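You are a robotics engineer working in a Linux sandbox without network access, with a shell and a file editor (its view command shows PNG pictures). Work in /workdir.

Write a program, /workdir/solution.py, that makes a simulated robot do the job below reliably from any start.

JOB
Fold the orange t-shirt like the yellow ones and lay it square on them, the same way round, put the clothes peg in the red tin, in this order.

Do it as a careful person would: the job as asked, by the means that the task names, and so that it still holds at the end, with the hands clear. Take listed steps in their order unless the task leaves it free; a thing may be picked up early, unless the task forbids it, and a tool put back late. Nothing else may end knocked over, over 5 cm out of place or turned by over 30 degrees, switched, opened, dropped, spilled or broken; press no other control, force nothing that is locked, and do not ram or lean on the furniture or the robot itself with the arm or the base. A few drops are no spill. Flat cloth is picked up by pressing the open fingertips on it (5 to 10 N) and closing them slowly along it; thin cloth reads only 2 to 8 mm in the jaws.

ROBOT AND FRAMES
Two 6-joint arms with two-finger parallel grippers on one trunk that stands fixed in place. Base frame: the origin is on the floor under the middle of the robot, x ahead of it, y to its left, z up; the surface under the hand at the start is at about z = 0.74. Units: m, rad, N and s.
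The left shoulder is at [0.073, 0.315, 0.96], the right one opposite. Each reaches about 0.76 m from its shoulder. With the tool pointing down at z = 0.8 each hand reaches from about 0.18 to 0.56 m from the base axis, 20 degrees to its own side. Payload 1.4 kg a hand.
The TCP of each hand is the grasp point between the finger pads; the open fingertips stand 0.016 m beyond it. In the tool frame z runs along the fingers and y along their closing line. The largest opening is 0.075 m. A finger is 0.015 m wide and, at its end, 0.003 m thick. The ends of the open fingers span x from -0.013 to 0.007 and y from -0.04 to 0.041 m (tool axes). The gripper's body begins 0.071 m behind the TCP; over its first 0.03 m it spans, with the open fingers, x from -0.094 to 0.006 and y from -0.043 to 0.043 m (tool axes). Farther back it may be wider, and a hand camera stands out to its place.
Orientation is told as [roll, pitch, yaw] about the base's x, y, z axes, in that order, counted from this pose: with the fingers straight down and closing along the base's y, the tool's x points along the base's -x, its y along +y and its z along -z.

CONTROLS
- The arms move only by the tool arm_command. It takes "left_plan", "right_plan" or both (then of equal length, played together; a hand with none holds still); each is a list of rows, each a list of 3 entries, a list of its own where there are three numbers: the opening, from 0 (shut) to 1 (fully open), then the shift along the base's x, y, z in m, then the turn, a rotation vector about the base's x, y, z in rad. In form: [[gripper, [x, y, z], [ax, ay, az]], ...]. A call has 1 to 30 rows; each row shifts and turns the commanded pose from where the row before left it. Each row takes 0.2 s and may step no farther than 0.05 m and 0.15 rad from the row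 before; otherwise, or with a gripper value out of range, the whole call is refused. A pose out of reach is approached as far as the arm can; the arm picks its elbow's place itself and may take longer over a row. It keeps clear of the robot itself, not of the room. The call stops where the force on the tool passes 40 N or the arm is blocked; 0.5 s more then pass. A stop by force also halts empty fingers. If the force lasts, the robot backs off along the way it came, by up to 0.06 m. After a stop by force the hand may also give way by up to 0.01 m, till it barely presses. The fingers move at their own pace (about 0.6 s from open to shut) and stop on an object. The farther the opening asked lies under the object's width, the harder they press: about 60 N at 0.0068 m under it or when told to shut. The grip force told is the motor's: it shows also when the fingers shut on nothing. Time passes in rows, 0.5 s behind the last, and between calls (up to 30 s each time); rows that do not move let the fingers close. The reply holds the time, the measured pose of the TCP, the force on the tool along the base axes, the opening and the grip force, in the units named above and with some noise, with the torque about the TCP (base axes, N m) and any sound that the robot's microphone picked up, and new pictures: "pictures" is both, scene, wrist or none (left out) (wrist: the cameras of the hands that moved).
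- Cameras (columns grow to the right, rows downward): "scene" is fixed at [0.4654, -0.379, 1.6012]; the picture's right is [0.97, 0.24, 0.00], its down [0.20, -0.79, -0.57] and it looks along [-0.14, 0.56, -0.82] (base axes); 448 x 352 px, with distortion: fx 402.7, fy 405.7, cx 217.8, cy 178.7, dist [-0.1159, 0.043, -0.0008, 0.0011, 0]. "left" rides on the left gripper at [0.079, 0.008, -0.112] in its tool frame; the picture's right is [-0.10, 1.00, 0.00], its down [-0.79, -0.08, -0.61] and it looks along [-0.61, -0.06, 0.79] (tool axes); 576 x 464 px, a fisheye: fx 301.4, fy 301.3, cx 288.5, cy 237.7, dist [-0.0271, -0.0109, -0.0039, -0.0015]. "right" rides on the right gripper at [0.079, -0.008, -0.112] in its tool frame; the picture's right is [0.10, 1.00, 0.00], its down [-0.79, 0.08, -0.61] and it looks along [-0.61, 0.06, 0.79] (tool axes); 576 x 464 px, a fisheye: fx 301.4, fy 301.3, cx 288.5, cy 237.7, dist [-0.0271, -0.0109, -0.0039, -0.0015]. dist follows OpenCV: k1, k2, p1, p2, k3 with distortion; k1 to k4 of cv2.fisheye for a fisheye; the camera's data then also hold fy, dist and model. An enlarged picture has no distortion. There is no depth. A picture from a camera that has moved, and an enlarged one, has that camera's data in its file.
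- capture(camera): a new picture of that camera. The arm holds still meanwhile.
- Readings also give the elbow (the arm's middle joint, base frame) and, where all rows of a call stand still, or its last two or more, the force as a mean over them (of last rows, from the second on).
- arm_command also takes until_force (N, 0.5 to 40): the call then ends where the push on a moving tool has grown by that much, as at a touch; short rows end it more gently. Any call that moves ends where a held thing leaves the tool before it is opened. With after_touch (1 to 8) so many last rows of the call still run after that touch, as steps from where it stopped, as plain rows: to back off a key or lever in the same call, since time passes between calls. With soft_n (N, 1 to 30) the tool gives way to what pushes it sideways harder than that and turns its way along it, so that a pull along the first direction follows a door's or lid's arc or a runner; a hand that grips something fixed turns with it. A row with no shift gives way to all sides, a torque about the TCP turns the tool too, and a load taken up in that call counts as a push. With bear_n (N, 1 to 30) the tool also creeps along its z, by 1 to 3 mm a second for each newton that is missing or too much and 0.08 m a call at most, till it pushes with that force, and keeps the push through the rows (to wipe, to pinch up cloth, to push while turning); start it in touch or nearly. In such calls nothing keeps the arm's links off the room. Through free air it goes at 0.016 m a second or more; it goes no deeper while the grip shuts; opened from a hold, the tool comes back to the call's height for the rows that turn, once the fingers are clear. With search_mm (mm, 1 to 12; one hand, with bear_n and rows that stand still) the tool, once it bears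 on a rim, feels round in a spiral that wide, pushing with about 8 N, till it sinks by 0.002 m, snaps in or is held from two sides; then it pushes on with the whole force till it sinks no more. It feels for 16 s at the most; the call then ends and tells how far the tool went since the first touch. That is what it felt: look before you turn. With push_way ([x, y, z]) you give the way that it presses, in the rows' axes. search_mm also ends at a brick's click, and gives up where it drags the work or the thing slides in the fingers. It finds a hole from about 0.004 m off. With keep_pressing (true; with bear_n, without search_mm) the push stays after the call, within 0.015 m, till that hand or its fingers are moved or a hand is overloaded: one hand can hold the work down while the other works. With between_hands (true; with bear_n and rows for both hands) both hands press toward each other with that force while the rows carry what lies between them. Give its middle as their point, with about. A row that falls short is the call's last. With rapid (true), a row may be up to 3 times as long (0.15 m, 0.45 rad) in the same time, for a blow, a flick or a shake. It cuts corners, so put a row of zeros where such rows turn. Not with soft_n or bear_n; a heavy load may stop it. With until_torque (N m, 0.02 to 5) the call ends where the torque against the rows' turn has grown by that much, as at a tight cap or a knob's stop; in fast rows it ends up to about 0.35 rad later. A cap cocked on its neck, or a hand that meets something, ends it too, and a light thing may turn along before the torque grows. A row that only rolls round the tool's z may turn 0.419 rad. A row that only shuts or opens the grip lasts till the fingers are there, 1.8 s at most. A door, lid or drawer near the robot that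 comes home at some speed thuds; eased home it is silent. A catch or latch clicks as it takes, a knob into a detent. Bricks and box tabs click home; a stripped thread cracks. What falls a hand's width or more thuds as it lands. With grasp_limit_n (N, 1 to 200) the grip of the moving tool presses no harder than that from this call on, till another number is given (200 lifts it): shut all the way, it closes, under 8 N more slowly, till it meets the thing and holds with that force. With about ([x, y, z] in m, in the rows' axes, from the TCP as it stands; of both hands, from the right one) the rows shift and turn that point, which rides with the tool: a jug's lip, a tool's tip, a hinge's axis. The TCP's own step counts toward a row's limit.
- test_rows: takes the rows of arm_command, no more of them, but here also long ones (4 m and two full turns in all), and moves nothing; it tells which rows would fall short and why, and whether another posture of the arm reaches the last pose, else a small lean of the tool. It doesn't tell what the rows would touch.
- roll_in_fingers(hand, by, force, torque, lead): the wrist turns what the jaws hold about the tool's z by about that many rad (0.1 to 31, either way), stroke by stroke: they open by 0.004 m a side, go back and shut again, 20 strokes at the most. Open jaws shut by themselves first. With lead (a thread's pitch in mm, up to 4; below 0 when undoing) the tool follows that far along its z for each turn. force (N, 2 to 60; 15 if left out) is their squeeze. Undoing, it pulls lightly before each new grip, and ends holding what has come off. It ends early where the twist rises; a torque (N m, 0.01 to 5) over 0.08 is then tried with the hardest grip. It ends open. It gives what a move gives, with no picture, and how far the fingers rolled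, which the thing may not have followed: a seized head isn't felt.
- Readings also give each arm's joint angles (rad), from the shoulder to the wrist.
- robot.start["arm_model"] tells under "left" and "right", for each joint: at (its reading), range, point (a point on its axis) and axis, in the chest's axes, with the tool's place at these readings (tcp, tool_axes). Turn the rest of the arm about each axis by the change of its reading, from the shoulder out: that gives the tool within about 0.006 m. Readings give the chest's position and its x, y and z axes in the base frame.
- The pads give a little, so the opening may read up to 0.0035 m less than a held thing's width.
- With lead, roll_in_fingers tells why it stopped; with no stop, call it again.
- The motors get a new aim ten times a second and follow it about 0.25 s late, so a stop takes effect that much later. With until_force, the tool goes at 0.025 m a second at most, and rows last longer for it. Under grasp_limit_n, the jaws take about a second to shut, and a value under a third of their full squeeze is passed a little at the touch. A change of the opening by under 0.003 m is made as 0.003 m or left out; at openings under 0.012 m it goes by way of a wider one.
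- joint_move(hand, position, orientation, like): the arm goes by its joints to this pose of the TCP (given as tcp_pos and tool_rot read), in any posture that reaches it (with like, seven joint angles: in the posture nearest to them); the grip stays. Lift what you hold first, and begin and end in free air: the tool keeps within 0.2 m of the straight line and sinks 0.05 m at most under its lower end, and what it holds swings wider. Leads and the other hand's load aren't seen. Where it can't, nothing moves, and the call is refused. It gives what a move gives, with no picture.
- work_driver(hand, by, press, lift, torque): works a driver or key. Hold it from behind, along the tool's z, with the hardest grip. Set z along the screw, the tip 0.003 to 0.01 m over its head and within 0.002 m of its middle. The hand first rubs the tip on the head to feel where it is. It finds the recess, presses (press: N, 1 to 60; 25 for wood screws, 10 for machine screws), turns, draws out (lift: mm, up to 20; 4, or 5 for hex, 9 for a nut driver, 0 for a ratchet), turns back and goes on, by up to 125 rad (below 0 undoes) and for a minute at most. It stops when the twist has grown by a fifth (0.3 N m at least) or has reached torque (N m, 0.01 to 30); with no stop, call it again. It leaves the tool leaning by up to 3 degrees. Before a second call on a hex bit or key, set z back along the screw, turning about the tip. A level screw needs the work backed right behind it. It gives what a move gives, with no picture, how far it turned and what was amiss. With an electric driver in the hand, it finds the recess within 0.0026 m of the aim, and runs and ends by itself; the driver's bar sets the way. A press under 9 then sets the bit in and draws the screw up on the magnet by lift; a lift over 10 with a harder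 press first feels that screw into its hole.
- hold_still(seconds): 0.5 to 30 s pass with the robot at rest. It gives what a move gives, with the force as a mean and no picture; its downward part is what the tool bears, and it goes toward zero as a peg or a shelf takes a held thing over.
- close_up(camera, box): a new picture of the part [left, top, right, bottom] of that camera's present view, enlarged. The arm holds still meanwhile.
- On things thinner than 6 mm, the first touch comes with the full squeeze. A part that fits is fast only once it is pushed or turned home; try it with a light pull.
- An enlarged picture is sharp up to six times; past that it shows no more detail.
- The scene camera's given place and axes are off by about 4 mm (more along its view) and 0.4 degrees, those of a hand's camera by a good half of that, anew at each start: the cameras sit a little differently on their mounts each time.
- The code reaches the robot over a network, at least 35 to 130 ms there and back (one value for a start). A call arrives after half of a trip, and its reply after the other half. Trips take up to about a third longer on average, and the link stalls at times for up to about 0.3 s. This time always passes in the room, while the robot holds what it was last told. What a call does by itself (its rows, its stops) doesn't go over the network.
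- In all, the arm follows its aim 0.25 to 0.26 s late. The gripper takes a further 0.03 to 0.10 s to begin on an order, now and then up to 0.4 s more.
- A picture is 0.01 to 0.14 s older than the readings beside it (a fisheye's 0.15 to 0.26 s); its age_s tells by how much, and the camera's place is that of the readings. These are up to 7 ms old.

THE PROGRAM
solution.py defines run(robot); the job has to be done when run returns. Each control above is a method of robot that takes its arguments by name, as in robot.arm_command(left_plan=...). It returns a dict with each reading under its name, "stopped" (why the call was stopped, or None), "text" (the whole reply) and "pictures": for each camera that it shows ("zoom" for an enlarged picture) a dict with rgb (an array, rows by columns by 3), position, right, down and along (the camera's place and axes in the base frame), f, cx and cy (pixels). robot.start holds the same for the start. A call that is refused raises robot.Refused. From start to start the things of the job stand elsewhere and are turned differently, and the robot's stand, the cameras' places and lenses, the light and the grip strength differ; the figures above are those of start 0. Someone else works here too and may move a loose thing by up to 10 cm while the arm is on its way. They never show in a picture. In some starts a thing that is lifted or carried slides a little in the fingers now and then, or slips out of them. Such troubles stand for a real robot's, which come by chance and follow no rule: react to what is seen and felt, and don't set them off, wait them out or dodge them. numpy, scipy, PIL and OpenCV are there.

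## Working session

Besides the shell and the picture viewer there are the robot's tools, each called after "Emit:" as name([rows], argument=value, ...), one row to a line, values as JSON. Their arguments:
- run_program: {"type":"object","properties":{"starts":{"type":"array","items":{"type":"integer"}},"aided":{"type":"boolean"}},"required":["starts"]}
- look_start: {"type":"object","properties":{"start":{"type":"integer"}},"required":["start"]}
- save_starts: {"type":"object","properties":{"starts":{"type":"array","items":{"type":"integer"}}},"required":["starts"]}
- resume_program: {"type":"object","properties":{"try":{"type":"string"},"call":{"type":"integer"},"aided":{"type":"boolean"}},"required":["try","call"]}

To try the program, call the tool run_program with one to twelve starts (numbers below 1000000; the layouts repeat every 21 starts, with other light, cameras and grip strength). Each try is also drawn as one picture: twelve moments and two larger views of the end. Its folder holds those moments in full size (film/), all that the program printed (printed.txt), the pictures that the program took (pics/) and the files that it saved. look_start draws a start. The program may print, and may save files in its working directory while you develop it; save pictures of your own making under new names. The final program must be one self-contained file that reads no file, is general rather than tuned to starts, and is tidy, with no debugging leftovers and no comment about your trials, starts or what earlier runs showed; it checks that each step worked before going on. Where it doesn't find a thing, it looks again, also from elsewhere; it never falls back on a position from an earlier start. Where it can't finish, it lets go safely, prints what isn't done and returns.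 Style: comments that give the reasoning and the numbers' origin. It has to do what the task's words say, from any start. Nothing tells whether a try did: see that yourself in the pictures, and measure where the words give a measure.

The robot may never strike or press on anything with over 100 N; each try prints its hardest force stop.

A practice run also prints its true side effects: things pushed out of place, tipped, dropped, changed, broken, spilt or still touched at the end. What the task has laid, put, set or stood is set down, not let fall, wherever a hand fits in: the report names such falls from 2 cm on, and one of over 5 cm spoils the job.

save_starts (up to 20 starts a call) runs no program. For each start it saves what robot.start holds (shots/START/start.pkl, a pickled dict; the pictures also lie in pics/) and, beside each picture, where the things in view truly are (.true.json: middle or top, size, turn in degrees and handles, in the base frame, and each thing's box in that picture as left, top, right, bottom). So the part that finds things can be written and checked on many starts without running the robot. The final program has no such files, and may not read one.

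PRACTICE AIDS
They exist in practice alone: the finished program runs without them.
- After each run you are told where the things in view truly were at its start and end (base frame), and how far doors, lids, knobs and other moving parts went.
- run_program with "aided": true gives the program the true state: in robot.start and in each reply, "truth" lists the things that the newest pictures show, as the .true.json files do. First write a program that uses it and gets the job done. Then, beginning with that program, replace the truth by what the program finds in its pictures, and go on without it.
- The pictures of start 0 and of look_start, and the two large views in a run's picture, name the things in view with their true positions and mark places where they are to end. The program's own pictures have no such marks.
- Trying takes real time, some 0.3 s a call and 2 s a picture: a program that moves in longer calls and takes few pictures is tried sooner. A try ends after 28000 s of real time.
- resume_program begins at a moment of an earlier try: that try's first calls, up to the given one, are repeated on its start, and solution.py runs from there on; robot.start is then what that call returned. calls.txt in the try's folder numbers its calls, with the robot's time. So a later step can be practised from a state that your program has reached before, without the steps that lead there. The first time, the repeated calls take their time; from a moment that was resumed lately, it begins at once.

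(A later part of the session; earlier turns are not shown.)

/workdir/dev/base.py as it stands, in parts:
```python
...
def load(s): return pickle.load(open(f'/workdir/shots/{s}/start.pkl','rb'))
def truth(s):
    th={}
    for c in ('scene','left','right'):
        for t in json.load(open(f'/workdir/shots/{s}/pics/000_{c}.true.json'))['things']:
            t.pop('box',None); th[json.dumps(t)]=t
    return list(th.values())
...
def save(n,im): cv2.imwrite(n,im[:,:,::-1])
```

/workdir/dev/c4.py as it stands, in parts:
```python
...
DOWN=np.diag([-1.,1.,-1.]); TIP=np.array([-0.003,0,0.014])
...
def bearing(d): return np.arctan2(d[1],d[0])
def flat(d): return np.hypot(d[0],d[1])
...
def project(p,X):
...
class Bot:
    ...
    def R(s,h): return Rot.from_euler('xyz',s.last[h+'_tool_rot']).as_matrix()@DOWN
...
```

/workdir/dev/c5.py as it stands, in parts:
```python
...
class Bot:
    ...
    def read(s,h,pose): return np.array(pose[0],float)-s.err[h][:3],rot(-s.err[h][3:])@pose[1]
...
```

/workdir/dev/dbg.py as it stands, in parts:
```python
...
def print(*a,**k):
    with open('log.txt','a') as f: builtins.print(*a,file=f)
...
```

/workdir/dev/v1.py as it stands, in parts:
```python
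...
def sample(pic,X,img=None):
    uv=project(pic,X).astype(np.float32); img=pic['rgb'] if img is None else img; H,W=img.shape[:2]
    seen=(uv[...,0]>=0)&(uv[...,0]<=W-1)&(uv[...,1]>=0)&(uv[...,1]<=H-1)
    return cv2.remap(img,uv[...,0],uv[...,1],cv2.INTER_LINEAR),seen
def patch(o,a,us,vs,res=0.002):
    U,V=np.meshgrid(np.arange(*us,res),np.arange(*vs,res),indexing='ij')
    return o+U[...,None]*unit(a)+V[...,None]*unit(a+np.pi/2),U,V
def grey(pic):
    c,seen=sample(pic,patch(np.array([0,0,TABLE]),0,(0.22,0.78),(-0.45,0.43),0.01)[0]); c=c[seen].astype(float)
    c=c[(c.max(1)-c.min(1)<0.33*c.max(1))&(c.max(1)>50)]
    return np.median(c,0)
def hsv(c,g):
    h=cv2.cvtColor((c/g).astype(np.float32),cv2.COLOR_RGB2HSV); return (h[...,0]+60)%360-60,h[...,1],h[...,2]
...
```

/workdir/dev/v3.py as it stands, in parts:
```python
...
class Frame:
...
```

```bash
cd /workdir/dev; cat s4.py | sed -n 60,85p; cat mock.py; cat base.py; cat log.sh; cat zs2.py; cat ov.py; cat an23.py; nproc
```

```text
    M1=S.at(L/2-0.02,0.02); hr=V['hr']
    both(b,'lift',[line(M0+0.08*UP+[0,0.01,0],a0-0.05,0,min(out,-0.4),-0.4)]+[line(M0+(M1-M0)*k+(0.1+0.25*k)*UP,a0+(al-a0)*k,0.05*k,-0.4*(1-k),-0.4*(1-k)) for k in (0.25,0.5,0.75,1)],speed=0.15)
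    def at(v,z,dz=0.,roll=0.): return line(S.at(L/2,v,z),al,dz,0,roll)
    both(b,'lay',[at(-0.04,0.31,0.03),at(-0.125,0.235,0.01,-0.3),at(-0.2,hr+0.005,0,-0.45),at(-0.17,hr,0,-0.35),at(-0.08,0.09,0,-0.1),at(-0.02,0.03),at(0,0.018)],speed=0.1)
    b.jaws({h:[0.35] for h in SIDES}); park(b,d=0.015*S.v)
    return Frame(S.at(-0.03,-0.08),al)
def measure(b,F):
    pic=b.zoom([F.at(i,j) for i in(-0.04,0.5) for j in(-0.15,0.15)]); m,seen,U,W=cloth(pic,b.G['scene'],F,(-0.06,0.52),(-0.2,0.2),0.006)
    near=border(m,seen,U,W,(0.03,0.4),-1); far=border(m,seen,U,W,(0.03,0.4),1); hem=border(m.T,seen.T,W.T,U.T,(near(0)+0.02,far(0)-0.02),-1)
    print('STRIP right',near([0,0.42]).round(3),'left',far([0,0.42]).round(3),'width',(far-near)([0,0.42]).round(3),'hem',hem([-0.09,0.09]).round(3),'end',U[m].max().round(3))
    mid=(near+far)/2; return Frame(F.at(hem(mid(0)),mid(0)),F.a+np.arctan(mid[1])),(far-near)(0.22)
def opB(b,F,w,T,V):
    pv=max(0.054,w/2-V['in']); uf=0.216; op=V['op']; b.grip={h:op for h in SIDES}
    def pair(Q,u,z,tl,tr,half=pv+0.004,out=0.,twist=0.): return (Q.at(u,half,z),rot(Q.v*out)@tool(Q.a-np.pi/2+twist,D(tl))),(Q.at(u,-half,z),rot(Q.v*out*2)@tool(Q.a+np.pi/2+2*out,D(tr)))
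    both(b,'go',[pair(F,uf,0.12,38,40,0.12),pair(F,uf,0.06,38,40,pv)],speed=0.22)
    l,r=pair(F,uf,0,38,40,pv); pinch(b,op,0.005,thick=0.005,tries=1,left=l,right=r); b.near(F.at(uf,0),0.2)
    both(b,'lift',[pair(F,uf,0.1,38,40),pair(F,uf,0.29,38,45)],speed=0.1); b.near(F.at(uf,0,0.16),0.17)
    top=V['top']; h0=top+0.235-op*0.03
    twist=max(0,bearing(T.at(-0.05,0.01)-BASE['left'])-T.a-0.3); tl,tr=(5,58) if top else (38,40)
    both(b,'carry',[pair(T,0.13,0.3,tl+10,tr)],speed=0.15); b.near(T.at(0.1,0,0.18),0.17)
    end=-0.1145+op*0.025
    both(b,'lay',[pair(T,0.13,h0+0.01,tl+10,tr),pair(T,0.08,h0-0.025,tl+10,tr),pair(T,0.0,top+0.105,tl+5,tr,out=0.05,twist=twist/2),pair(T,end,top+0.025,tl,tr,out=0.1,twist=twist)],speed=0.08); b.near(T.at(0,0,0.05),0.17)
    b.jaws({h:[0.3,0.45] for h in SIDES})
    both(b,'off',[pair(T,end-0.015,top+0.07,tl,tr,pv+0.01,out=0.1,twist=twist),pair(T,end,top+0.15,tl,tr,pv+0.03,out=0.1,twist=twist)],speed=0.1)
    b.move('away',speed=0.22,right=[(np.array([0.3,-0.2,0.95]),tool(0.5)),PARK['right']],left=[(np.array([0.27,0.3,0.99]),tool(-1.2)),(np.array([0.27,0.02 if top else 0.4,0.99]),tool(-1.2 if top else 0))])
    pic=b.near(T.at(0,0,0.045),0.17); Q,sz=outline(pic,b.G['scene'],T,z=0.01+top); print('FINAL',T.of(Q.o).round(3),round(np.degrees(Q.a-T.a)),sz.round(3))
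"mock.py START: runs solution.py on a kinematic stand-in, to catch errors and tight clearances"
import sys,os,copy,builtins
from base import load,truth
import f2,cmodel,c4
from c4 import *
class Refused(Exception): pass
class Mock:
    Refused=Refused
    def __init__(s,n):
        s.start=load(n); s.start['truth']=truth(n); s.L={k:v for k,v in s.start.items() if 'joints allow' not in k}; s.L['stopped']=None; s.L['text']=''; s.n=0; s.pics=0
        s.aim={h:(np.array(s.L[h+'_tcp_pos']),Rot.from_euler('xyz',s.L[h+'_tool_rot']).as_matrix()@DOWN) for h in SIDES}; s.q={h:ik(h,*s.aim[h]) for h in SIDES}
    def reply(s):
        for h in SIDES:
            p,R=fk(h,s.q[h]); s.L[h+'_tcp_pos']=p.tolist(); s.L[h+'_tool_rot']=Rot.from_matrix(R@DOWN).as_euler('xyz').tolist()
        s.n+=1; return dict(s.L)
    def arm_command(s,left_plan=None,right_plan=None,**kw):
        pl={h:r for h,r in zip(SIDES,(left_plan,right_plan)) if r}; N={len(r) for r in pl.values()}; assert len(N)==1 and 1<=max(N)<=30; worst={}
        for i in range(max(N)):
            for h,r in pl.items():
                g,d,t=r[i]; assert 0<=g<=1 and np.linalg.norm(d)<=0.05*(3 if kw.get('rapid') else 1) and np.linalg.norm(t)<=0.15*(3 if kw.get('rapid') else 1),r[i]
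                s.aim[h]=(s.aim[h][0]+d,rot(t)@s.aim[h][1]); qa=ik(h,*s.aim[h])-SAG; s.q[h]=np.clip(s.q[h],qa-band(s.q[h]),qa+band(s.q[h])); s.L[h+'_width']=max(0.003,g*0.075)
                s.L[h+'_wrist_force']=[0,0,kw.get('bear_n',0)]
            cf={}
            for h in SIDES: p,R=fk(h,s.q[h]); cf[h]=[np.array(a)[None] for a in f2.conf(h,p+R@TIP,R)]
            for k,v in cmodel.dists(f2.CP,cf,np.zeros(1))[0].items(): worst[k]=min(worst.get(k,9),v[0])
        if 'bear_n' in kw:
            for h in pl:
                p,R=fk(h,s.q[h]); low=(p+R@TIP)[2]-abs(R[2,1])*s.L[h+'_width']/2; p[2]-=np.clip(low-0.746,-0.02,0.03); s.q[h]=ik(h,p,R); s.aim[h]=fk(h,s.q[h]+SAG+band(s.q[h])*np.sign(ik(h,p-0.02*UP,R)-s.q[h]))
        s.L['time']+=0.2*max(N)+0.6
        if min(worst.values())<0.02: builtins.print('      TIGHT',{k:int(v*1000) for k,v in worst.items() if v<0.02},[np.round(fk(h,s.q[h])[0],2).tolist() for h in SIDES])
        return s.reply()
    def joint_move(s,hand,position,orientation,like=None):
        s.aim[hand]=(np.array(position),Rot.from_euler('xyz',orientation).as_matrix()@DOWN); s.q[hand]=ik(hand,*s.aim[hand]); return s.reply()
    def capture(s,camera): s.pics+=1; return s.reply()
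    def close_up(s,camera,box): s.pics+=1; r=s.reply(); r['pictures']={'zoom':s.start['pictures'][camera]}; return r
    def hold_still(s,seconds): return s.reply()
src=open('../solution.py').read().replace("with open('log.txt','a') as f: builtins.print(*a,file=f)","builtins.print(*a)"); g={}; exec(src,g)
if len(sys.argv)>2: exec(open(sys.argv[2]).read(),g)
os.makedirs('/tmp/mock',exist_ok=True); os.chdir('/tmp/mock')
for n in sys.argv[1].split(','):
    m=Mock(int(n)); builtins.print('== start',n); g['run'](m); builtins.print('time',round(m.L['time']),'calls',m.n,'pics',m.pics)
import numpy as np, cv2, pickle, json
from scipy.spatial.transform import Rotation as Rot
DOWN=np.diag([-1.,1.,-1.])
def load(s): return pickle.load(open(f'/workdir/shots/{s}/start.pkl','rb'))
def truth(s):
    th={}
    for c in ('scene','left','right'):
        for t in json.load(open(f'/workdir/shots/{s}/pics/000_{c}.true.json'))['things']:
            t.pop('box',None); th[json.dumps(t)]=t
    return list(th.values())
def loadpic(path):
    p=json.load(open(path+'.json')); p={k:(np.array(v) if isinstance(v,list) else v) for k,v in p.items()}
    p['rgb']=cv2.imread(path+'.png')[:,:,::-1].copy(); return p
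def project(p,X):
    d=np.asarray(X,float)-p['position']
    x,y,z=d@p['right'],d@p['down'],d@p['along']
    fy=p.get('fy',p['f'])
    if p.get('model')=='fisheye':
        r=np.hypot(x,y); t=np.arctan2(r,z); k=p['dist']
        td=t*(1+k[0]*t**2+k[1]*t**4+k[2]*t**6+k[3]*t**8); s=td/np.maximum(r,1e-9)
        u,v=x*s,y*s; ok=t<1.15
    else:
        ok=z>0.01; z=np.where(ok,z,1); u,v=x/z,y/z
        if 'dist' in p and p.get('model')=='radial':
            k1,k2,p1,p2,k3=p['dist']; r2=u*u+v*v; ok=ok&(r2<1.2); g=1+k1*r2+k2*r2**2+k3*r2**3
            u,v=u*g+2*p1*u*v+p2*(r2+2*u*u), v*g+p1*(r2+2*v*v)+2*p2*u*v
    return np.stack([np.where(ok,p['f']*u+p['cx'],-1e4),np.where(ok,fy*v+p['cy'],-1e4)],-1)
def ortho(p,z=0.742,x0=0.0,x1=0.95,y0=-0.7,y1=0.7,res=0.002):
    xs=np.arange(x1,x0,-res); ys=np.arange(y1,y0,-res)
    X,Y=np.meshgrid(xs,ys,indexing='ij')
    uv=project(p,np.stack([X,Y,np.full_like(X,z)],-1)).astype(np.float32)
    return cv2.remap(p['rgb'],uv[...,0],uv[...,1],cv2.INTER_LINEAR)
def grid(im,x0=0.0,x1=0.95,y0=-0.7,y1=0.7,res=0.002,step=0.1):
    im=im.copy(); o=im.copy()
    for x in np.arange(np.ceil(x0/step)*step,x1,step):
        r=int(round((x1-x)/res)); cv2.line(o,(0,r),(im.shape[1],r),(0,255,255),1); cv2.putText(im,f'{x:.2f}',(2,r-2),0,0.35,(255,255,0),1)
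    for y in np.arange(np.ceil(y0/step)*step,y1,step):
        c=int(round((y1-y)/res)); cv2.line(o,(c,0),(c,im.shape[0]),(0,255,255),1); cv2.putText(im,f'{y:.2f}',(c+2,10),0,0.35,(255,255,0),1)
    return cv2.addWeighted(im,0.75,o,0.25,0)
def save(n,im): cv2.imwrite(n,im[:,:,::-1])
#!/bin/bash
d=/workdir/runs/$(printf %03d $1)_start$2; cat $d/log.txt $d/printed.txt 2>/dev/null | sed -e 's/, /,/g' -e 's/  */ /g' -e 's/as far as the arm can: //' | cut -c1-${3:-230}
"zs2.py RUN starts idxs [W] [kind]: one column per start"
import sys,glob,cv2,numpy as np
W=int(sys.argv[4]) if len(sys.argv)>4 else 280; H=int(W*352/448); kind=sys.argv[5] if len(sys.argv)>5 else 'zoom'
cols=[]
for s in sys.argv[2].split(','):
    fs=sorted(glob.glob(f'/workdir/runs/{int(sys.argv[1]):03d}_start{s}/pics/*{kind}.png')); ims=[]
    for n in sys.argv[3].split(','):
        try: f=fs[int(n)]; im=cv2.resize(cv2.imread(f),(W,H),interpolation=cv2.INTER_AREA); cv2.putText(im,f's{s} '+f.split('/')[-1][:3],(3,15),0,0.5,(0,0,255),2)
        except IndexError: im=np.zeros((H,W,3),np.uint8)
        ims.append(im)
    cols.append(np.vstack(ims))
cv2.imwrite('/workdir/dev/o.png',np.hstack(cols))
"ov.py RUN starts box(x0,x1,y0,y1,z) idx(list of zoom indices) [W]"
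import sys,glob
from base import *
x0,x1,y0,y1,z=map(float,sys.argv[3].split(',')); W=int(sys.argv[5]) if len(sys.argv)>5 else 420
rows=[]
for s in sys.argv[2].split(','):
    fs=sorted(glob.glob(f'/workdir/runs/{int(sys.argv[1]):03d}_start{s}/pics/*zoom.png')); ims=[]
    for n in sys.argv[4].split(','):
        p=loadpic(fs[int(n)][:-4]); res=(y1-y0)/W
        im=grid(ortho(p,z,x0,x1,y0,y1,res),x0,x1,y0,y1,res,0.05); cv2.putText(im,f's{s} {fs[int(n)][-12:-9]}',(40,28),0,0.5,(255,0,0),2); ims.append(im)
    rows.append(ims)
if len(rows[0])==1:
    ims=[r[0] for r in rows]; c=max(1,1700//W)
    if len(ims)>c:
        while len(ims)%c: ims.append(0*ims[0])
    rows=[ims[i:i+c] for i in range(0,len(ims),c)]
save('/workdir/dev/o.png',np.vstack([np.hstack(r) for r in rows]))
from base import load,truth,save
from c4 import *
for f in ('v1','v3','v4'): exec(open(f+'.py').read())
for n in range(23):
    s=load(n); t=max([t for t in truth(n) if t['name'].startswith('folded')],key=lambda t:t['centre'][2]); T=Frame(t['centre'],D(t['yaw']+90))
    p=s['pictures']['scene']; Q,a,b=find_pile(p,grey(p)); F=find_shirt(p,grey(p))[0]; o,u,v,_=frame([t for t in truth(n) if t['name'].startswith('orange')][0])
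    p=s['pictures']['right']; x,m,N=register(p,grey(p),orange,Frame(o,_),SHIRT,0.002,np.array(s['right_tcp_pos']))
    print(n,((Q.o-T.o)[:2]*1000).round(),((F.at(0.22,0)-(o+0.22*u))[:2]*1000).round(),round(np.degrees(Q.a-T.a),1),round(a,4),round(b,4),'|',(x[:3]*1000).round(),round(m,2),N)
2
```

```bash
cd /workdir/dev; ./log.sh 020 4 170; ls ../runs | tail -40; cat ../shots/4/pics/000_scene.true.json
```

```text
 3.4 clear l [301,250,949] r=[0,0,0] Fz=-1.5 w=75.0 e=[1,0,-1] [0,0,0] 
 3.4 clear r [216,-521,928] r=[-1,0,-52] Fz=-1.4 w=75.0 e=[-4,-1,-2] [0,1,0] 
 6.0 above l [421,73,812] r=[-60,2,10] Fz=1.3 w=45.0 e=[-8,3,-12] [2,3,0] 
 7.0 near l [427,69,776] r=[-62,1,10] Fz=1.9 w=45.0 e=[-3,-1,0] [-1,1,0] 
 8.4 jaws l [430,68,769] r=[-63,0,10] Fz=3.1 w=45.0 
 11.0 in l [445,2,768] r=[-65,0,9] Fz=3.4 w=45.0 
 12.5 jaws l [440,-3,764] r=[-65,0,9] Fz=3.2 w=3.5 
 13.2 up l [436,-10,792] r=[-62,0,10] Fz=-0.7 w=3.5 e=[-4,-7,-2] [0,0,0] 
RES lean 62 sp 0.03 n 2 z 0.745 adv 0.050 moved [-1.0,-1.0,0.0,23.0] w 0.0035
 14.7 jaws l [435,-8,790] r=[-60,1,10] Fz=-1.8 w=45.0 
 16.1 off l [426,53,854] r=[-61,0,11] Fz=-1.9 w=45.0 e=[1,3,4] [1,0,1] 
 17.5 above l [354,52,812] r=[-44,2,11] Fz=-2.2 w=45.0 e=[-10,-1,-7] [1,2,0] 
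 18.7 near l [363,56,770] r=[-44,1,11] Fz=1.7 w=45.0 e=[0,2,-2] [1,1,1] 
 20.0 jaws l [364,56,763] r=[-45,0,11] Fz=6.0 w=44.7 
 21.7 in l [370,41,764] r=[-45,0,11] Fz=-0.2 w=45.0 stopped in row 6 (left hand): the force on the tool passed its limit at 40 N (the readings are from after the stop); t
 23.0 jaws l [370,41,764] r=[-45,0,11] Fz=0.8 w=0.0 
 23.9 up l [367,43,805] r=[-45,0,10] Fz=-3.0 w=0.0 e=[-3,2,11] [0,0,0] 
RES lean 45 sp 0.03 n 2 z 0.743 adv -0.007 moved [0.0,0.0,0.0,0.0] w 0.0
 25.1 jaws l [362,46,803] r=[-45,1,10] Fz=-1.6 w=44.7 
 26.5 off l [354,109,864] r=[-45,0,11] Fz=-2.0 w=44.7 e=[3,5,1] [0,0,0] 
 27.8 above l [422,73,817] r=[-53,2,11] Fz=2.1 w=44.7 e=[-9,3,-5] [1,2,0] 
 28.9 near l [427,70,772] r=[-55,2,11] Fz=1.0 w=44.7 e=[-5,0,-2] [0,2,0] 
 29.7 near+ l [433,68,775] r=[-56,0,10] Fz=-0.4 w=44.7 e=[1,-2,1] [-1,0,0] 
 31.1 jaws l [438,67,776] r=[-56,-2,10] Fz=0.5 w=44.7 
 32.5 jaws l [437,67,767] r=[-56,-2,10] Fz=2.3 w=44.7 
 34.0 in l [448,56,768] r=[-56,-3,11] Fz=-0.2 w=44.7 stopped in row 5 (left hand): the force on the tool passed its limit at 40 N (the readings are from after the stop); 
 35.5 jaws l [448,56,768] r=[-56,-3,11] Fz=-0.6 w=0.0 
 36.4 up l [444,57,809] r=[-55,-1,10] Fz=-0.1 w=0.0 e=[-4,1,11] [0,-1,0] 
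RES lean 55 sp 0.03 n 2 z 0.745 adv -0.003 moved [0.0,0.0,0.0,0.0] w 0.0
 37.6 jaws l [439,59,807] r=[-54,1,10] Fz=-1.4 w=44.7 
 39.0 off l [433,123,872] r=[-55,0,11] Fz=-1.4 w=44.7 e=[5,5,4] [0,0,1] 
017_start17
017_start19
017_start2
017_start3
017_start4
017_start6
017_start8
017_start9
018_start0
018_start1
018_start14
018_start16
018_start18
018_start19
018_start20
018_start4
019_start1
019_start11
019_start13
019_start17
019_start19
019_start2
019_start3
019_start4
019_start6
019_start7
019_start8
019_start9
020_start1
020_start11
020_start13
020_start17
020_start19
020_start2
020_start3
020_start4
020_start6
020_start7
020_start8
020_start9
{"time_s": 0.0, "things": [{"name": "orange t-shirt", "centre": [0.492, -0.098, 0.742], "corners": [[0.56, 0.171, 0.743], [0.234, 0.025, 0.742], [0.294, -0.303, 0.742], [0.65, -0.326, 0.743]], "top_z": 0.749, "own_corners": [[0.234, 0.025, 0.742], [0.294, -0.303, 0.742], [0.65, -0.326, 0.743], [0.56, 0.171, 0.743]], "lies_open": 1.0, "neck": [0.692, -0.062, 0.742], "box": [14, 142, 193, 256]}, {"name": "clothes peg", "centre": [0.515, 0.396, 0.747], "size": [0.084, 0.017, 0.015], "yaw": -73.0, "tilt": 0, "foot_top_z": [0.74, 0.755], "box": [259, 220, 291, 231]}, {"name": "peg tin", "top": [0.668, 0.339, 0.744], "size": [0.134, 0.094], "yaw": -112.0}, {"name": "folded yellow t-shirt", "centre": [0.336, 0.309, 0.771], "size": [0.189, 0.229, 0.021], "yaw": -88.0, "tilt": 0, "foot_top_z": [0.761, 0.782], "box": [219, 146, 283, 199]}, {"name": "folded yellow t-shirt", "centre": [0.347, 0.302, 0.75], "size": [0.189, 0.229, 0.021], "yaw": -90.0, "tilt": 0, "foot_top_z": [0.738, 0.762], "box": [215, 172, 279, 205]}]}
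```

```bash
cd /workdir/dev; ./log.sh 20 4 150 | head -48; python3 zs2.py 19 1,3,4,6,8,11 -4,-3,-2,-1 280
```

```text
{'v0': 0.09,'hr': 0.165,'op': 0.8,'hl': 68,'pull': 0.004,'roll': -25,'op2': 0.8,'tail': 0.053,'drag': 0.005,'zr': 0.012,'spread': 1}
 3.9 clear l [269,-44,797] r=[-1,16,9] Fz=-0.5 w=38.0 e=[0,0,-3] [-1,0,-1] 
 3.9 clear r [515,-279,868] r=[-1,-33,1] Fz=-0.2 w=38.0 e=[-5,1,-2] [-1,1,0] 
 5.1 above l [267,-46,761] r=[1,17,12] Fz=0.9 w=38.0 e=[-2,-1,1] [0,1,1] 
 6.8 press l [269,-46,747] r=[0,17,9] Fz=9.4 w=38.0 e=[0,-2,3] [0,0,-1] 
 15.0 jaws l [271,-49,747] r=[-1,17,9] Fz=10.8 w=4.0 
 16.2 up l [268,-43,759] r=[1,17,11] Fz=-2.3 w=4.0 e=[-1,2,-1] [1,0,0] 
 17.8 pull l [230,-46,756] r=[-27,23,-6] Fz=-1.6 w=3.7 e=[0,5,-4] [2,0,0] 
pulled 0.04 F(0.212,-0.133,11.5)
 21.4 above r [589,35,762] r=[1,-36,21] Fz=1.4 w=38.0 e=[3,1,2] [1,-1,-1] 
 23.7 press r [590,35,746] r=[-1,-36,23] Fz=7.5 w=37.0 e=[3,0,2] [0,-1,1] 
 31.2 jaws r [589,35,746] r=[-1,-36,23] Fz=8.5 w=3.5 
 32.6 up r [590,36,758] r=[0,-35,22] Fz=-1.5 w=3.5 e=[3,1,-2] [0,0,0] 
L0 0.368
 36.7 lift l [290,109,1068] r=[-8,-17,-17] Fz=-2.6 w=3.7 e=[1,-1,3] [-1,0,-1] 
 36.7 lift r [643,-6,1105] r=[41,-61,-35] Fz=-2.6 w=3.5 e=[-2,1,-10] [0,1,0] 
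 44.5 lay l [305,80,760] r=[-1,-1,-18] Fz=2.1 w=3.7 e=[5,-5,2] [-1,0,0] 
 44.5 lay r [659,-35,767] r=[8,-43,-9] Fz=1.4 w=3.5 e=[-1,-3,9] [0,0,0] 
 45.9 jaws l [305,80,759] r=[-1,-1,-19] Fz=2.5 w=26.7 
 45.9 jaws r [660,-36,767] r=[8,-43,-9] Fz=-0.5 w=26.5 
 50.5 park l [297,362,950] r=[0,0,0] Fz=-1.4 w=26.7 e=[-3,2,0] [0,0,0] 
 50.5 park r [221,-525,933] r=[0,-1,-52] Fz=-1.5 w=26.5 e=[1,-5,3] [-1,-1,0] 
STRIP right [-0.08 -0.096] left [0.096 0.086] width [0.176 0.182] hem [ 0.003 -0.001] end 0.456
corners [[0.013,0.029],[0.019,-0.005],[0.358,0.067],[0.355,-0.05],[0.443,-0.002]]
 55.7 go l [474,1,798] r=[0,-38,-110] Fz=0.5 w=59.7 e=[-4,-1,-2] [0,0,0] 
 55.7 go r [441,-102,796] r=[0,-40,70] Fz=1.8 w=60.5 e=[0,-2,-4] [0,0,0] 
 56.9 above l [477,1,765] r=[-1,-38,-109] Fz=1.7 w=59.7 e=[-1,0,0] [1,1,0] 
 56.9 above r [440,-102,763] r=[1,-39,69] Fz=1.5 w=60.5 e=[-1,-2,-2] [0,1,0] 
 58.7 press l [481,0,753] r=[1,-38,-111] Fz=12.1 w=59.5 e=[3,-1,6] [0,-1,-1] 
 58.7 press r [442,-102,748] r=[0,-40,69] Fz=6.7 w=60.2 e=[1,-1,1] [0,0,-1] 
 67.3 jaws l [483,-1,753] r=[2,-38,-112] Fz=11.8 w=7.7 
 67.3 jaws r [439,-99,747] r=[1,-39,69] Fz=8.8 w=7.3 
 68.2 up l [481,-1,759] r=[1,-38,-111] Fz=-0.3 w=7.7 e=[3,-3,-1] [0,-1,0] 
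 68.2 up r [441,-100,761] r=[-1,-40,72] Fz=-1.2 w=7.0 e=[1,0,1] [0,-1,1] 
 71.5 lift l [545,14,962] r=[21,-66,-116] Fz=1.2 w=7.5 e=[-1,-1,-4] [0,0,-1] 
 71.5 lift r [535,-93,971] r=[-24,-66,107] Fz=-0.4 w=7.0 e=[2,7,5] [0,-1,0] 
 76.2 lay l [330,34,766] r=[32,-35,-116] Fz=3.6 w=7.3 e=[-2,-4,8] [-1,0,-1] 
 76.2 lay r [319,-75,760] r=[-31,-36,103] Fz=2.6 w=7.0 e=[-1,3,2] [2,0,0] 
 82.1 jaws l [331,39,763] r=[31,-34,-114] Fz=2.0 w=26.2 
 82.1 jaws r [321,-79,759] r=[-31,-35,102] Fz=1.6 w=26.0 
 83.9 off l [323,71,841] r=[18,-36,-106] Fz=-1.7 w=26.2 e=[8,1,1] [0,-2,1] 
 83.9 off r [302,-105,843] r=[-18,-37,95] Fz=-1.5 w=26.0 e=[6,0,3] [0,-2,0] 
 88.9 away r [214,-524,929] r=[0,1,-53] Fz=-0.9 w=26.0 e=[-6,-4,-1] [0,1,-1] 
 88.9 away l [296,364,948] r=[0,1,1] Fz=-0.3 w=26.2 e=[-4,4,-2] [0,1,1] 
outline F(0.404,-0.029,-8.9) [0.236,0.184] fill 0.976
PACKET [-0.016 -0. ] -3 [0.236 0.184]
corners [[0.049,0.01],[0.053,-0.003],[0.043,0.049],[0.046,-0.05],[0.112,-0.009]] [0.79]
 94.2 go l [472,23,794] r=[-2,-31,-99] Fz=0.8 w=60.2 e=[-6,3,-6] [1,2,-1] 
```

View /workdir/dev/o.png

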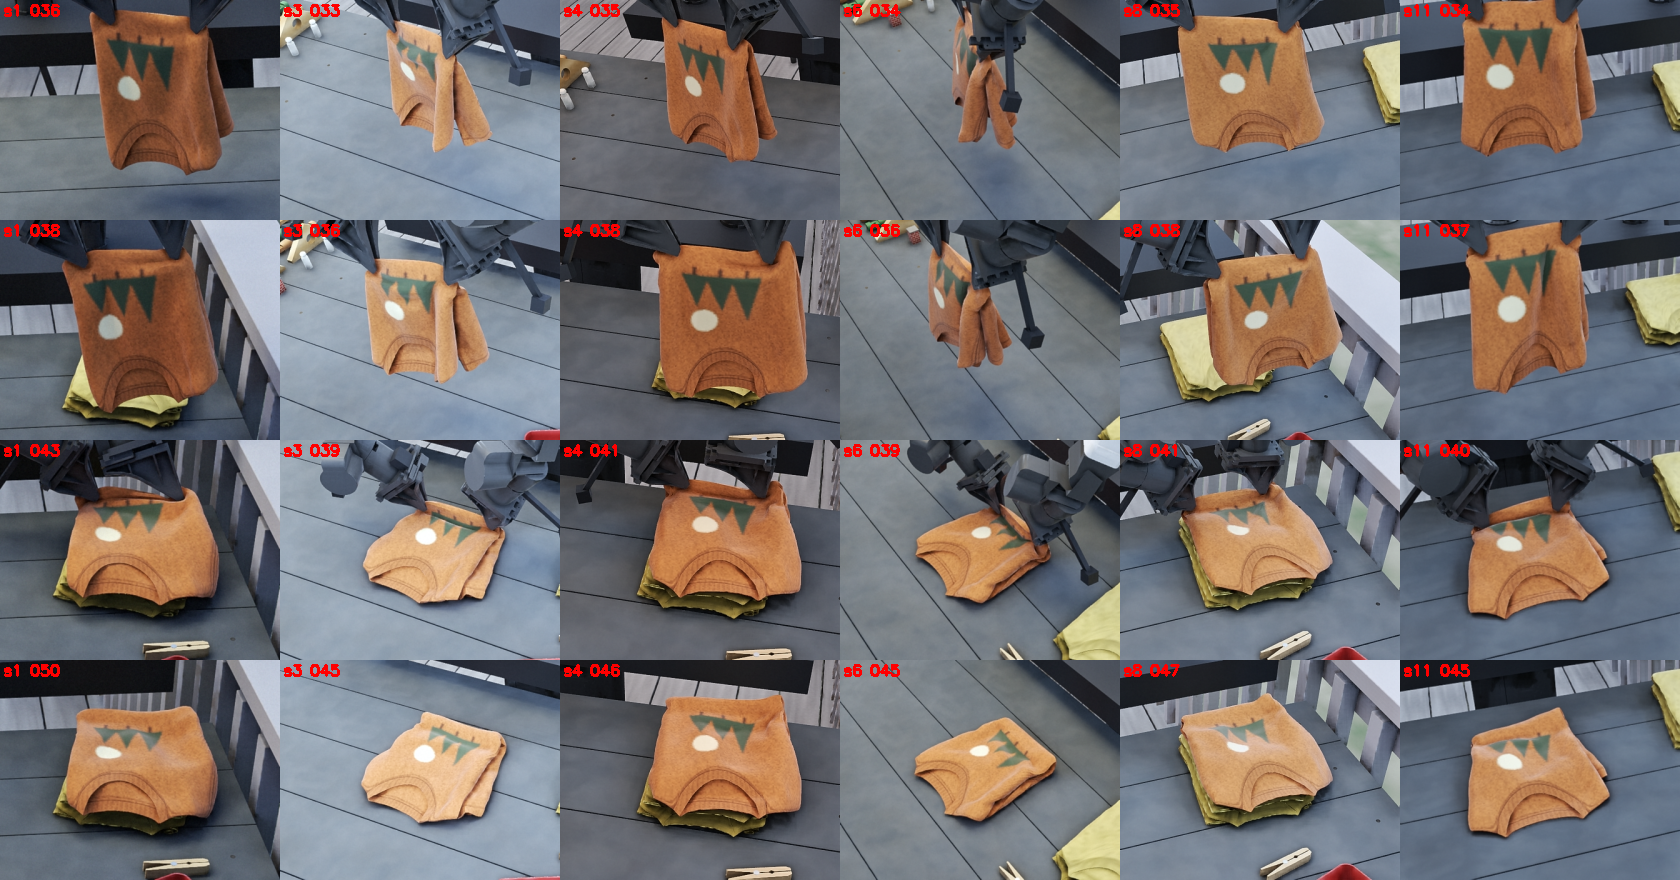

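```bash
cd /workdir/dev; cat > v5.py <<'EOF'
def wood(c,g):
    h,s,v=hsv(c,g); return (h>22)&(h<44)&(s>0.15)&(s<0.45)&(v>1.05)
def red(c,g):
    h,s,v=hsv(c,g); return (h>-18)&(h<14)&(s>0.35)
def find_box(pic,G,colour,size,centre,radius):
    "the footprint of an upright convex thing is what its outlines, cast on the table and on its top, have in common"
    ms=[]
    for z in (0,size[2]):
        X,U,V=patch(np.r_[centre[:2],TABLE+z],0,(-radius,radius),(-radius,radius),0.001); c,seen=sample(pic,X)
        m=ndi.binary_closing(ndi.binary_opening(colour(c,G)&seen),iterations=3); ms.append(ndi.binary_fill_holes(m))
    best=None
    for c in cv2.findContours((ms[0]&ms[1]).astype(np.uint8),cv2.RETR_EXTERNAL,cv2.CHAIN_APPROX_SIMPLE)[0]:
        q=cv2.boxPoints(cv2.minAreaRect(c))[:,::-1]*0.001-radius+centre[:2]; a,b=sorted((q[1]-q[0],q[2]-q[1]),key=flat)
        off=np.hypot(flat(b)-size[0],flat(a)-size[1])
        if best is None or off<best[1]: best=(Frame(q.mean(0),bearing(b)),off,round(flat(b),3),round(flat(a),3))
    return best
PEG=(0.084,0.017,0.015); TIN=(0.14,0.10,0.04)
EOF
cat > an24.py <<'EOF'
from base import load,truth,save
from c4 import *
for f in ('v1','v3','v4','v5'): exec(open(f+'.py').read())
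ims=[]
for n in list(range(21)):
    s=load(n); p=s['pictures']['scene']; G=grey(p); out=[]
    for nm,col,sz in (('clothes',wood,PEG),('peg tin',red,TIN)):
        t=[t for t in truth(n) if t['name'].startswith(nm)][0]; c=np.array(t.get('centre',t.get('top')))
        r=find_box(p,G,col,sz,np.array([0.58,0.28]),0.28)
        out+=[c[:2].round(2).tolist(),int(t['yaw'])]+([((r[0].o-c)[:2]*1000).round().astype(int).tolist(),int((np.degrees(r[0].a)-t['yaw']+90)%180-90),r[2],r[3],'|'] if r else ['NONE'])
    print(n,*out)
    X=patch(np.array([0,0,0.75]),0,(0.4,0.86),(0.05,0.55),0.002)[0]; ims.append(sample(p,X)[0][::-1,::-1])
save('o.png',np.vstack([np.hstack(ims[i:i+7]) for i in (0,7,14)]))
EOF
python3 an24.py
```

```text
0 [0.52, 0.33] -96 [3, 8] 0 0.074 0.02 | [0.62, 0.26] -107 [4, 3] 1 0.14 0.105 |
1 [0.54, 0.37] -89 [-13, 29] -1 0.035 0.003 | [0.65, 0.32] -67 [-11, 13] 0 0.145 0.102 |
2 [0.53, 0.4] 87 [2, -8] -3 0.072 0.019 | [0.69, 0.2] -83 [1, -10] 0 0.139 0.105 |
3 [0.47, 0.28] -90 [-1, 2] 0 0.084 0.013 | [0.59, 0.26] -65 [2, 2] 0 0.145 0.102 |
4 [0.52, 0.4] -73 [-12, 3] -5 0.084 0.015 | [0.67, 0.34] -112 [-3, 3] 0 0.144 0.104 |
5 [0.5, 0.16] -103 [-6, 1] 0 0.073 0.013 | [0.64, 0.22] -68 [-5, -7] 0 0.14 0.105 |
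6 [0.49, 0.21] -89 [-5, 1] -1 0.077 0.019 | [0.64, 0.21] -99 [-3, 3] 0 0.142 0.106 |
7 [0.52, 0.33] -87 [-2, 6] 0 0.081 0.02 | [0.74, 0.28] -86 [0, 6] 1 0.142 0.104 |
8 [0.55, 0.27] -76 [-7, 7] 1 0.072 0.018 | [0.67, 0.29] -72 [-4, 0] 0 0.141 0.103 |
9 [0.51, 0.22] -95 [-1, 11] 1 0.077 0.02 | [0.64, 0.22] -57 [-1, 6] 0 0.143 0.103 |
10 [0.48, 0.24] -95 [-10, 7] 0 0.066 0.013 | [0.59, 0.32] -68 [-7, -2] 0 0.145 0.105 |
11 [0.54, 0.26] -83 [-1, 0] 0 0.078 0.02 | [0.68, 0.31] -94 [0, -3] 0 0.14 0.1 |
12 [0.52, 0.38] -135 [2, 4] -1 0.083 0.016 | [0.63, 0.17] -65 [2, 0] 0 0.142 0.105 |
13 [0.55, 0.26] -92 [6, 7] 0 0.08 0.018 | [0.7, 0.35] -128 [6, 5] 0 0.144 0.102 |
14 [0.48, 0.25] -134 [-18, 9] 1 0.084 0.012 | [0.69, 0.34] -56 [-11, 7] 0 0.142 0.103 |
15 [0.55, 0.25] -119 [-14, 4] 0 0.079 0.011 | [0.69, 0.29] -114 [-9, -3] 0 0.143 0.101 |
16 [0.48, 0.3] -110 [340, 173] 4 0.086 0.018 | [0.59, 0.25] -64 [-3, 1] 0 0.144 0.105 |
17 [0.56, 0.35] -110 [11, -5] 1 0.072 0.022 | [0.75, 0.31] -78 [12, -2] 0 0.142 0.103 |
18 [0.52, 0.29] -50 [0, 12] 0 0.07 0.02 | [0.67, 0.35] -88 [6, 7] 0 0.143 0.102 |
19 [0.56, 0.22] 61 [-4, -3] 0 0.08 0.02 | [0.67, 0.3] -98 [-2, 3] 0 0.142 0.103 |
20 [0.5, 0.34] -110 [-8, 5] 0 0.085 0.02 | [0.62, 0.36] -119 [-6, 2] 0 0.142 0.104 |
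```

View /workdir/dev/o.png

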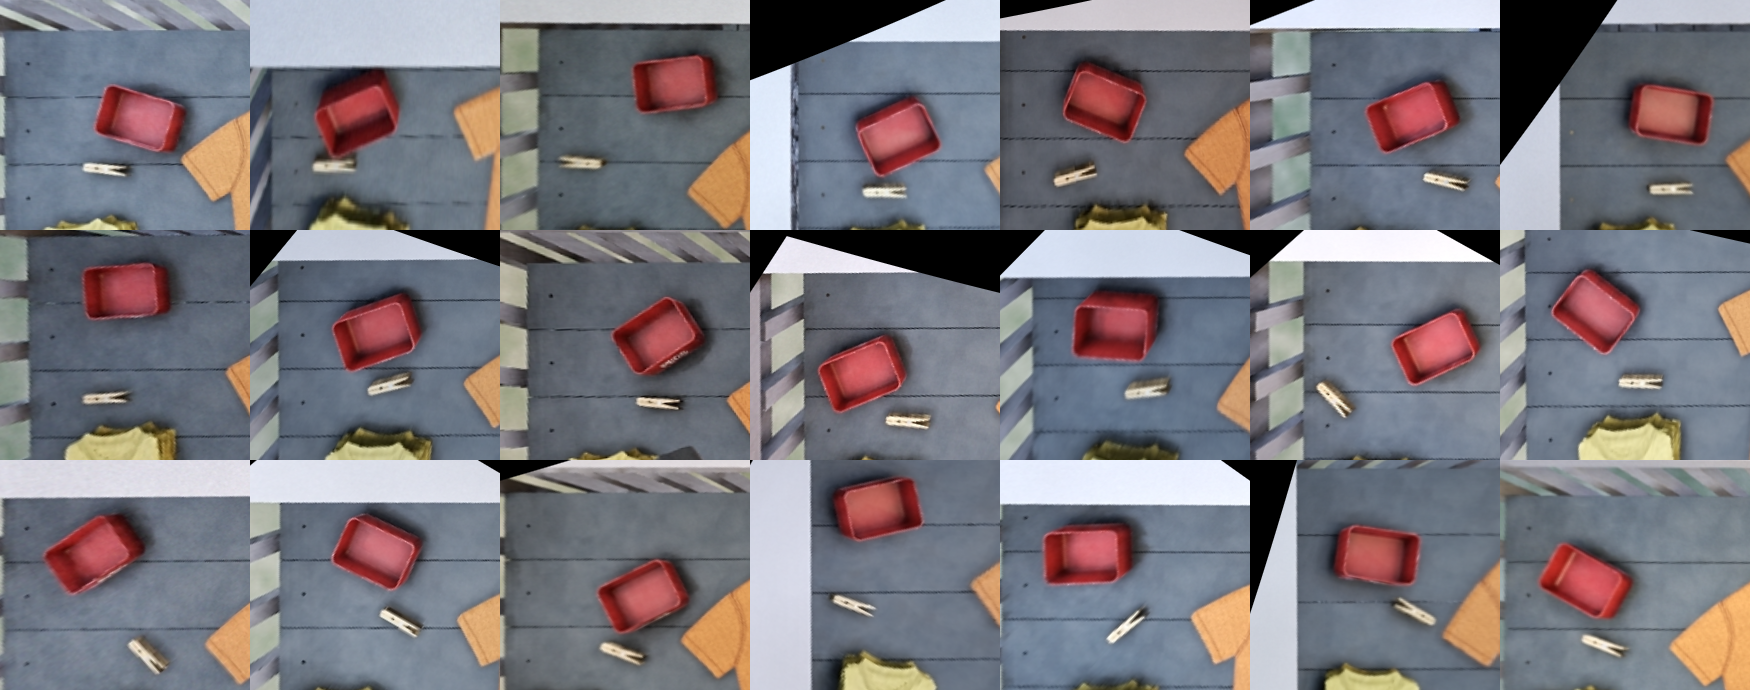

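```bash
cd /workdir/dev; cat > an25.py <<'EOF'
from base import load,truth,save
from c4 import *
for f in ('v1','v3','v4'): exec(open(f+'.py').read())
ims=[]
for n in (0,22,9):
    s=load(n); p=s['pictures']['right']; R=Rot.from_euler('xyz',s['right_tool_rot']).as_matrix()@DOWN; P=np.array(s['right_tcp_pos']); im=p['rgb'].copy()
    for q in [(x,y,z) for x,z,ys in ((0.007,0.016,(0.0375,0.041)),(-0.013,0.016,(0.0375,0.041)),(0.006,-0.071,(0.0375,0.06)),(-0.05,-0.071,(0.0375,0.06))) for y0 in ys for y in (y0,-y0)]:
        cv2.circle(im,tuple(project(p,P+R@q).astype(int).tolist()),3,(0,255,0),-1)
    for k,r in rim(p,grey(p),orange).astype(int): im[r,k]=(255,0,0)
    ims.append(im)
save('o.png',np.hstack(ims))
EOF
python3 an25.py; cat cmodel.py | head -30
```

```text
import numpy as np,pickle,os
# capsules in the tool frame: a(3), b(3), r, mirrored?, n
C0=[([-0.003,0.003,0.012],[0.0,0.035,-0.07],0.012,1,5),([-0.005,0.003,0.012],[-0.06,0.03,-0.07],0.012,1,5),
    ([-0.003,0.038,-0.08],[-0.085,0.038,-0.08],0.018,1,4),([-0.085,0.0,-0.085],[-0.005,0.0,-0.085],0.018,0,3),
    ([-0.044,0,-0.11],[-0.044,0,-0.166],0.04,0,3),([0.079,0,-0.12],[0.075,0,-0.125],0.025,0,2),([0.07,0,-0.125],[-0.01,0,-0.15],0.015,0,4)]
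X0=np.r_[np.concatenate([np.r_[a,b,r] for a,b,r,_,_ in C0]),[0.045,0.03,0.045,0.04,0.045,0.05,0.0,0.0,0.0,0.02]]
def spheres(x,h,p,R,P,A,g):
    loc=[];rad=[];op=[]
    for i,(_,_,_,mir,n) in enumerate(C0):
        a,b,r=x[7*i:7*i+3],x[7*i+3:7*i+6],x[7*i+6]; pts=a+(b-a)*np.linspace(0,1,n)[:,None]
        for s in ((1,-1) if mir else (1,)):
            loc.append(pts*[1,s,1]); rad+=[r]*n; op+=[s*mir*(0.0375 if i<2 else x[-1])]*n
    loc=np.concatenate(loc)[None]+g[:,None,None]*np.array(op)[None,:,None]*[0,1,0]
    S=[p[:,None]+np.einsum('nij,nsj->nsi',R,loc)]
    wr,wo,j4r,far,uar,basr,m,fo,uo,_=x[-10:]
    W=p+R@np.array([-0.044,0,-0.166]); sg=1 if h=='left' else -1
    def seg(a,b,n,r): S.append(a[:,None]+(b-a)[:,None]*np.linspace(0,1,n)[None,:,None]); rad.extend([r]*n)
    seg(W,P[:,4]+A[:,4]*wo*sg,3,wr); seg((P[:,3]+P[:,4])/2,P[:,3],2,j4r); nh=len(rad)
    def off(a,b,o): d=np.cross(b-a,A[:,2]); return o*d/np.linalg.norm(d,axis=1)[:,None]
    o=off(P[:,2],P[:,3],fo); seg(P[:,3]+o,P[:,2]+o,8,far); o=off(P[:,1],P[:,2],uo); seg(P[:,2]+o,P[:,1]+o,8,uar)
    B=P[:,0]*[1,1,0]; seg(B+[0,0,0.87],B+[0,0,0.96],3,basr)
    return np.concatenate(S,1),np.array(rad),nh
def boxd(a,lo,hi):
    e=np.maximum(np.array(lo)-a,a-np.array(hi)); return np.linalg.norm(np.maximum(e,0),axis=-1)+np.minimum(e.max(-1),0)
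def dists(x,cf,g):
    out={};S={}
    for h in cf:
        a,r,n=S[h]=spheres(x,h,*cf[h],g)
        dp=(boxd(a[:,:n],[-0.1,-0.436,0.794],[0.164,0.436,0.858])-r[:n]).min(1)
        ds=(np.linalg.norm(a[:,:n-2,None]-a[:,None,-5:],axis=3)-r[:n-2,None]-r[None,-5:]).min((1,2))
```

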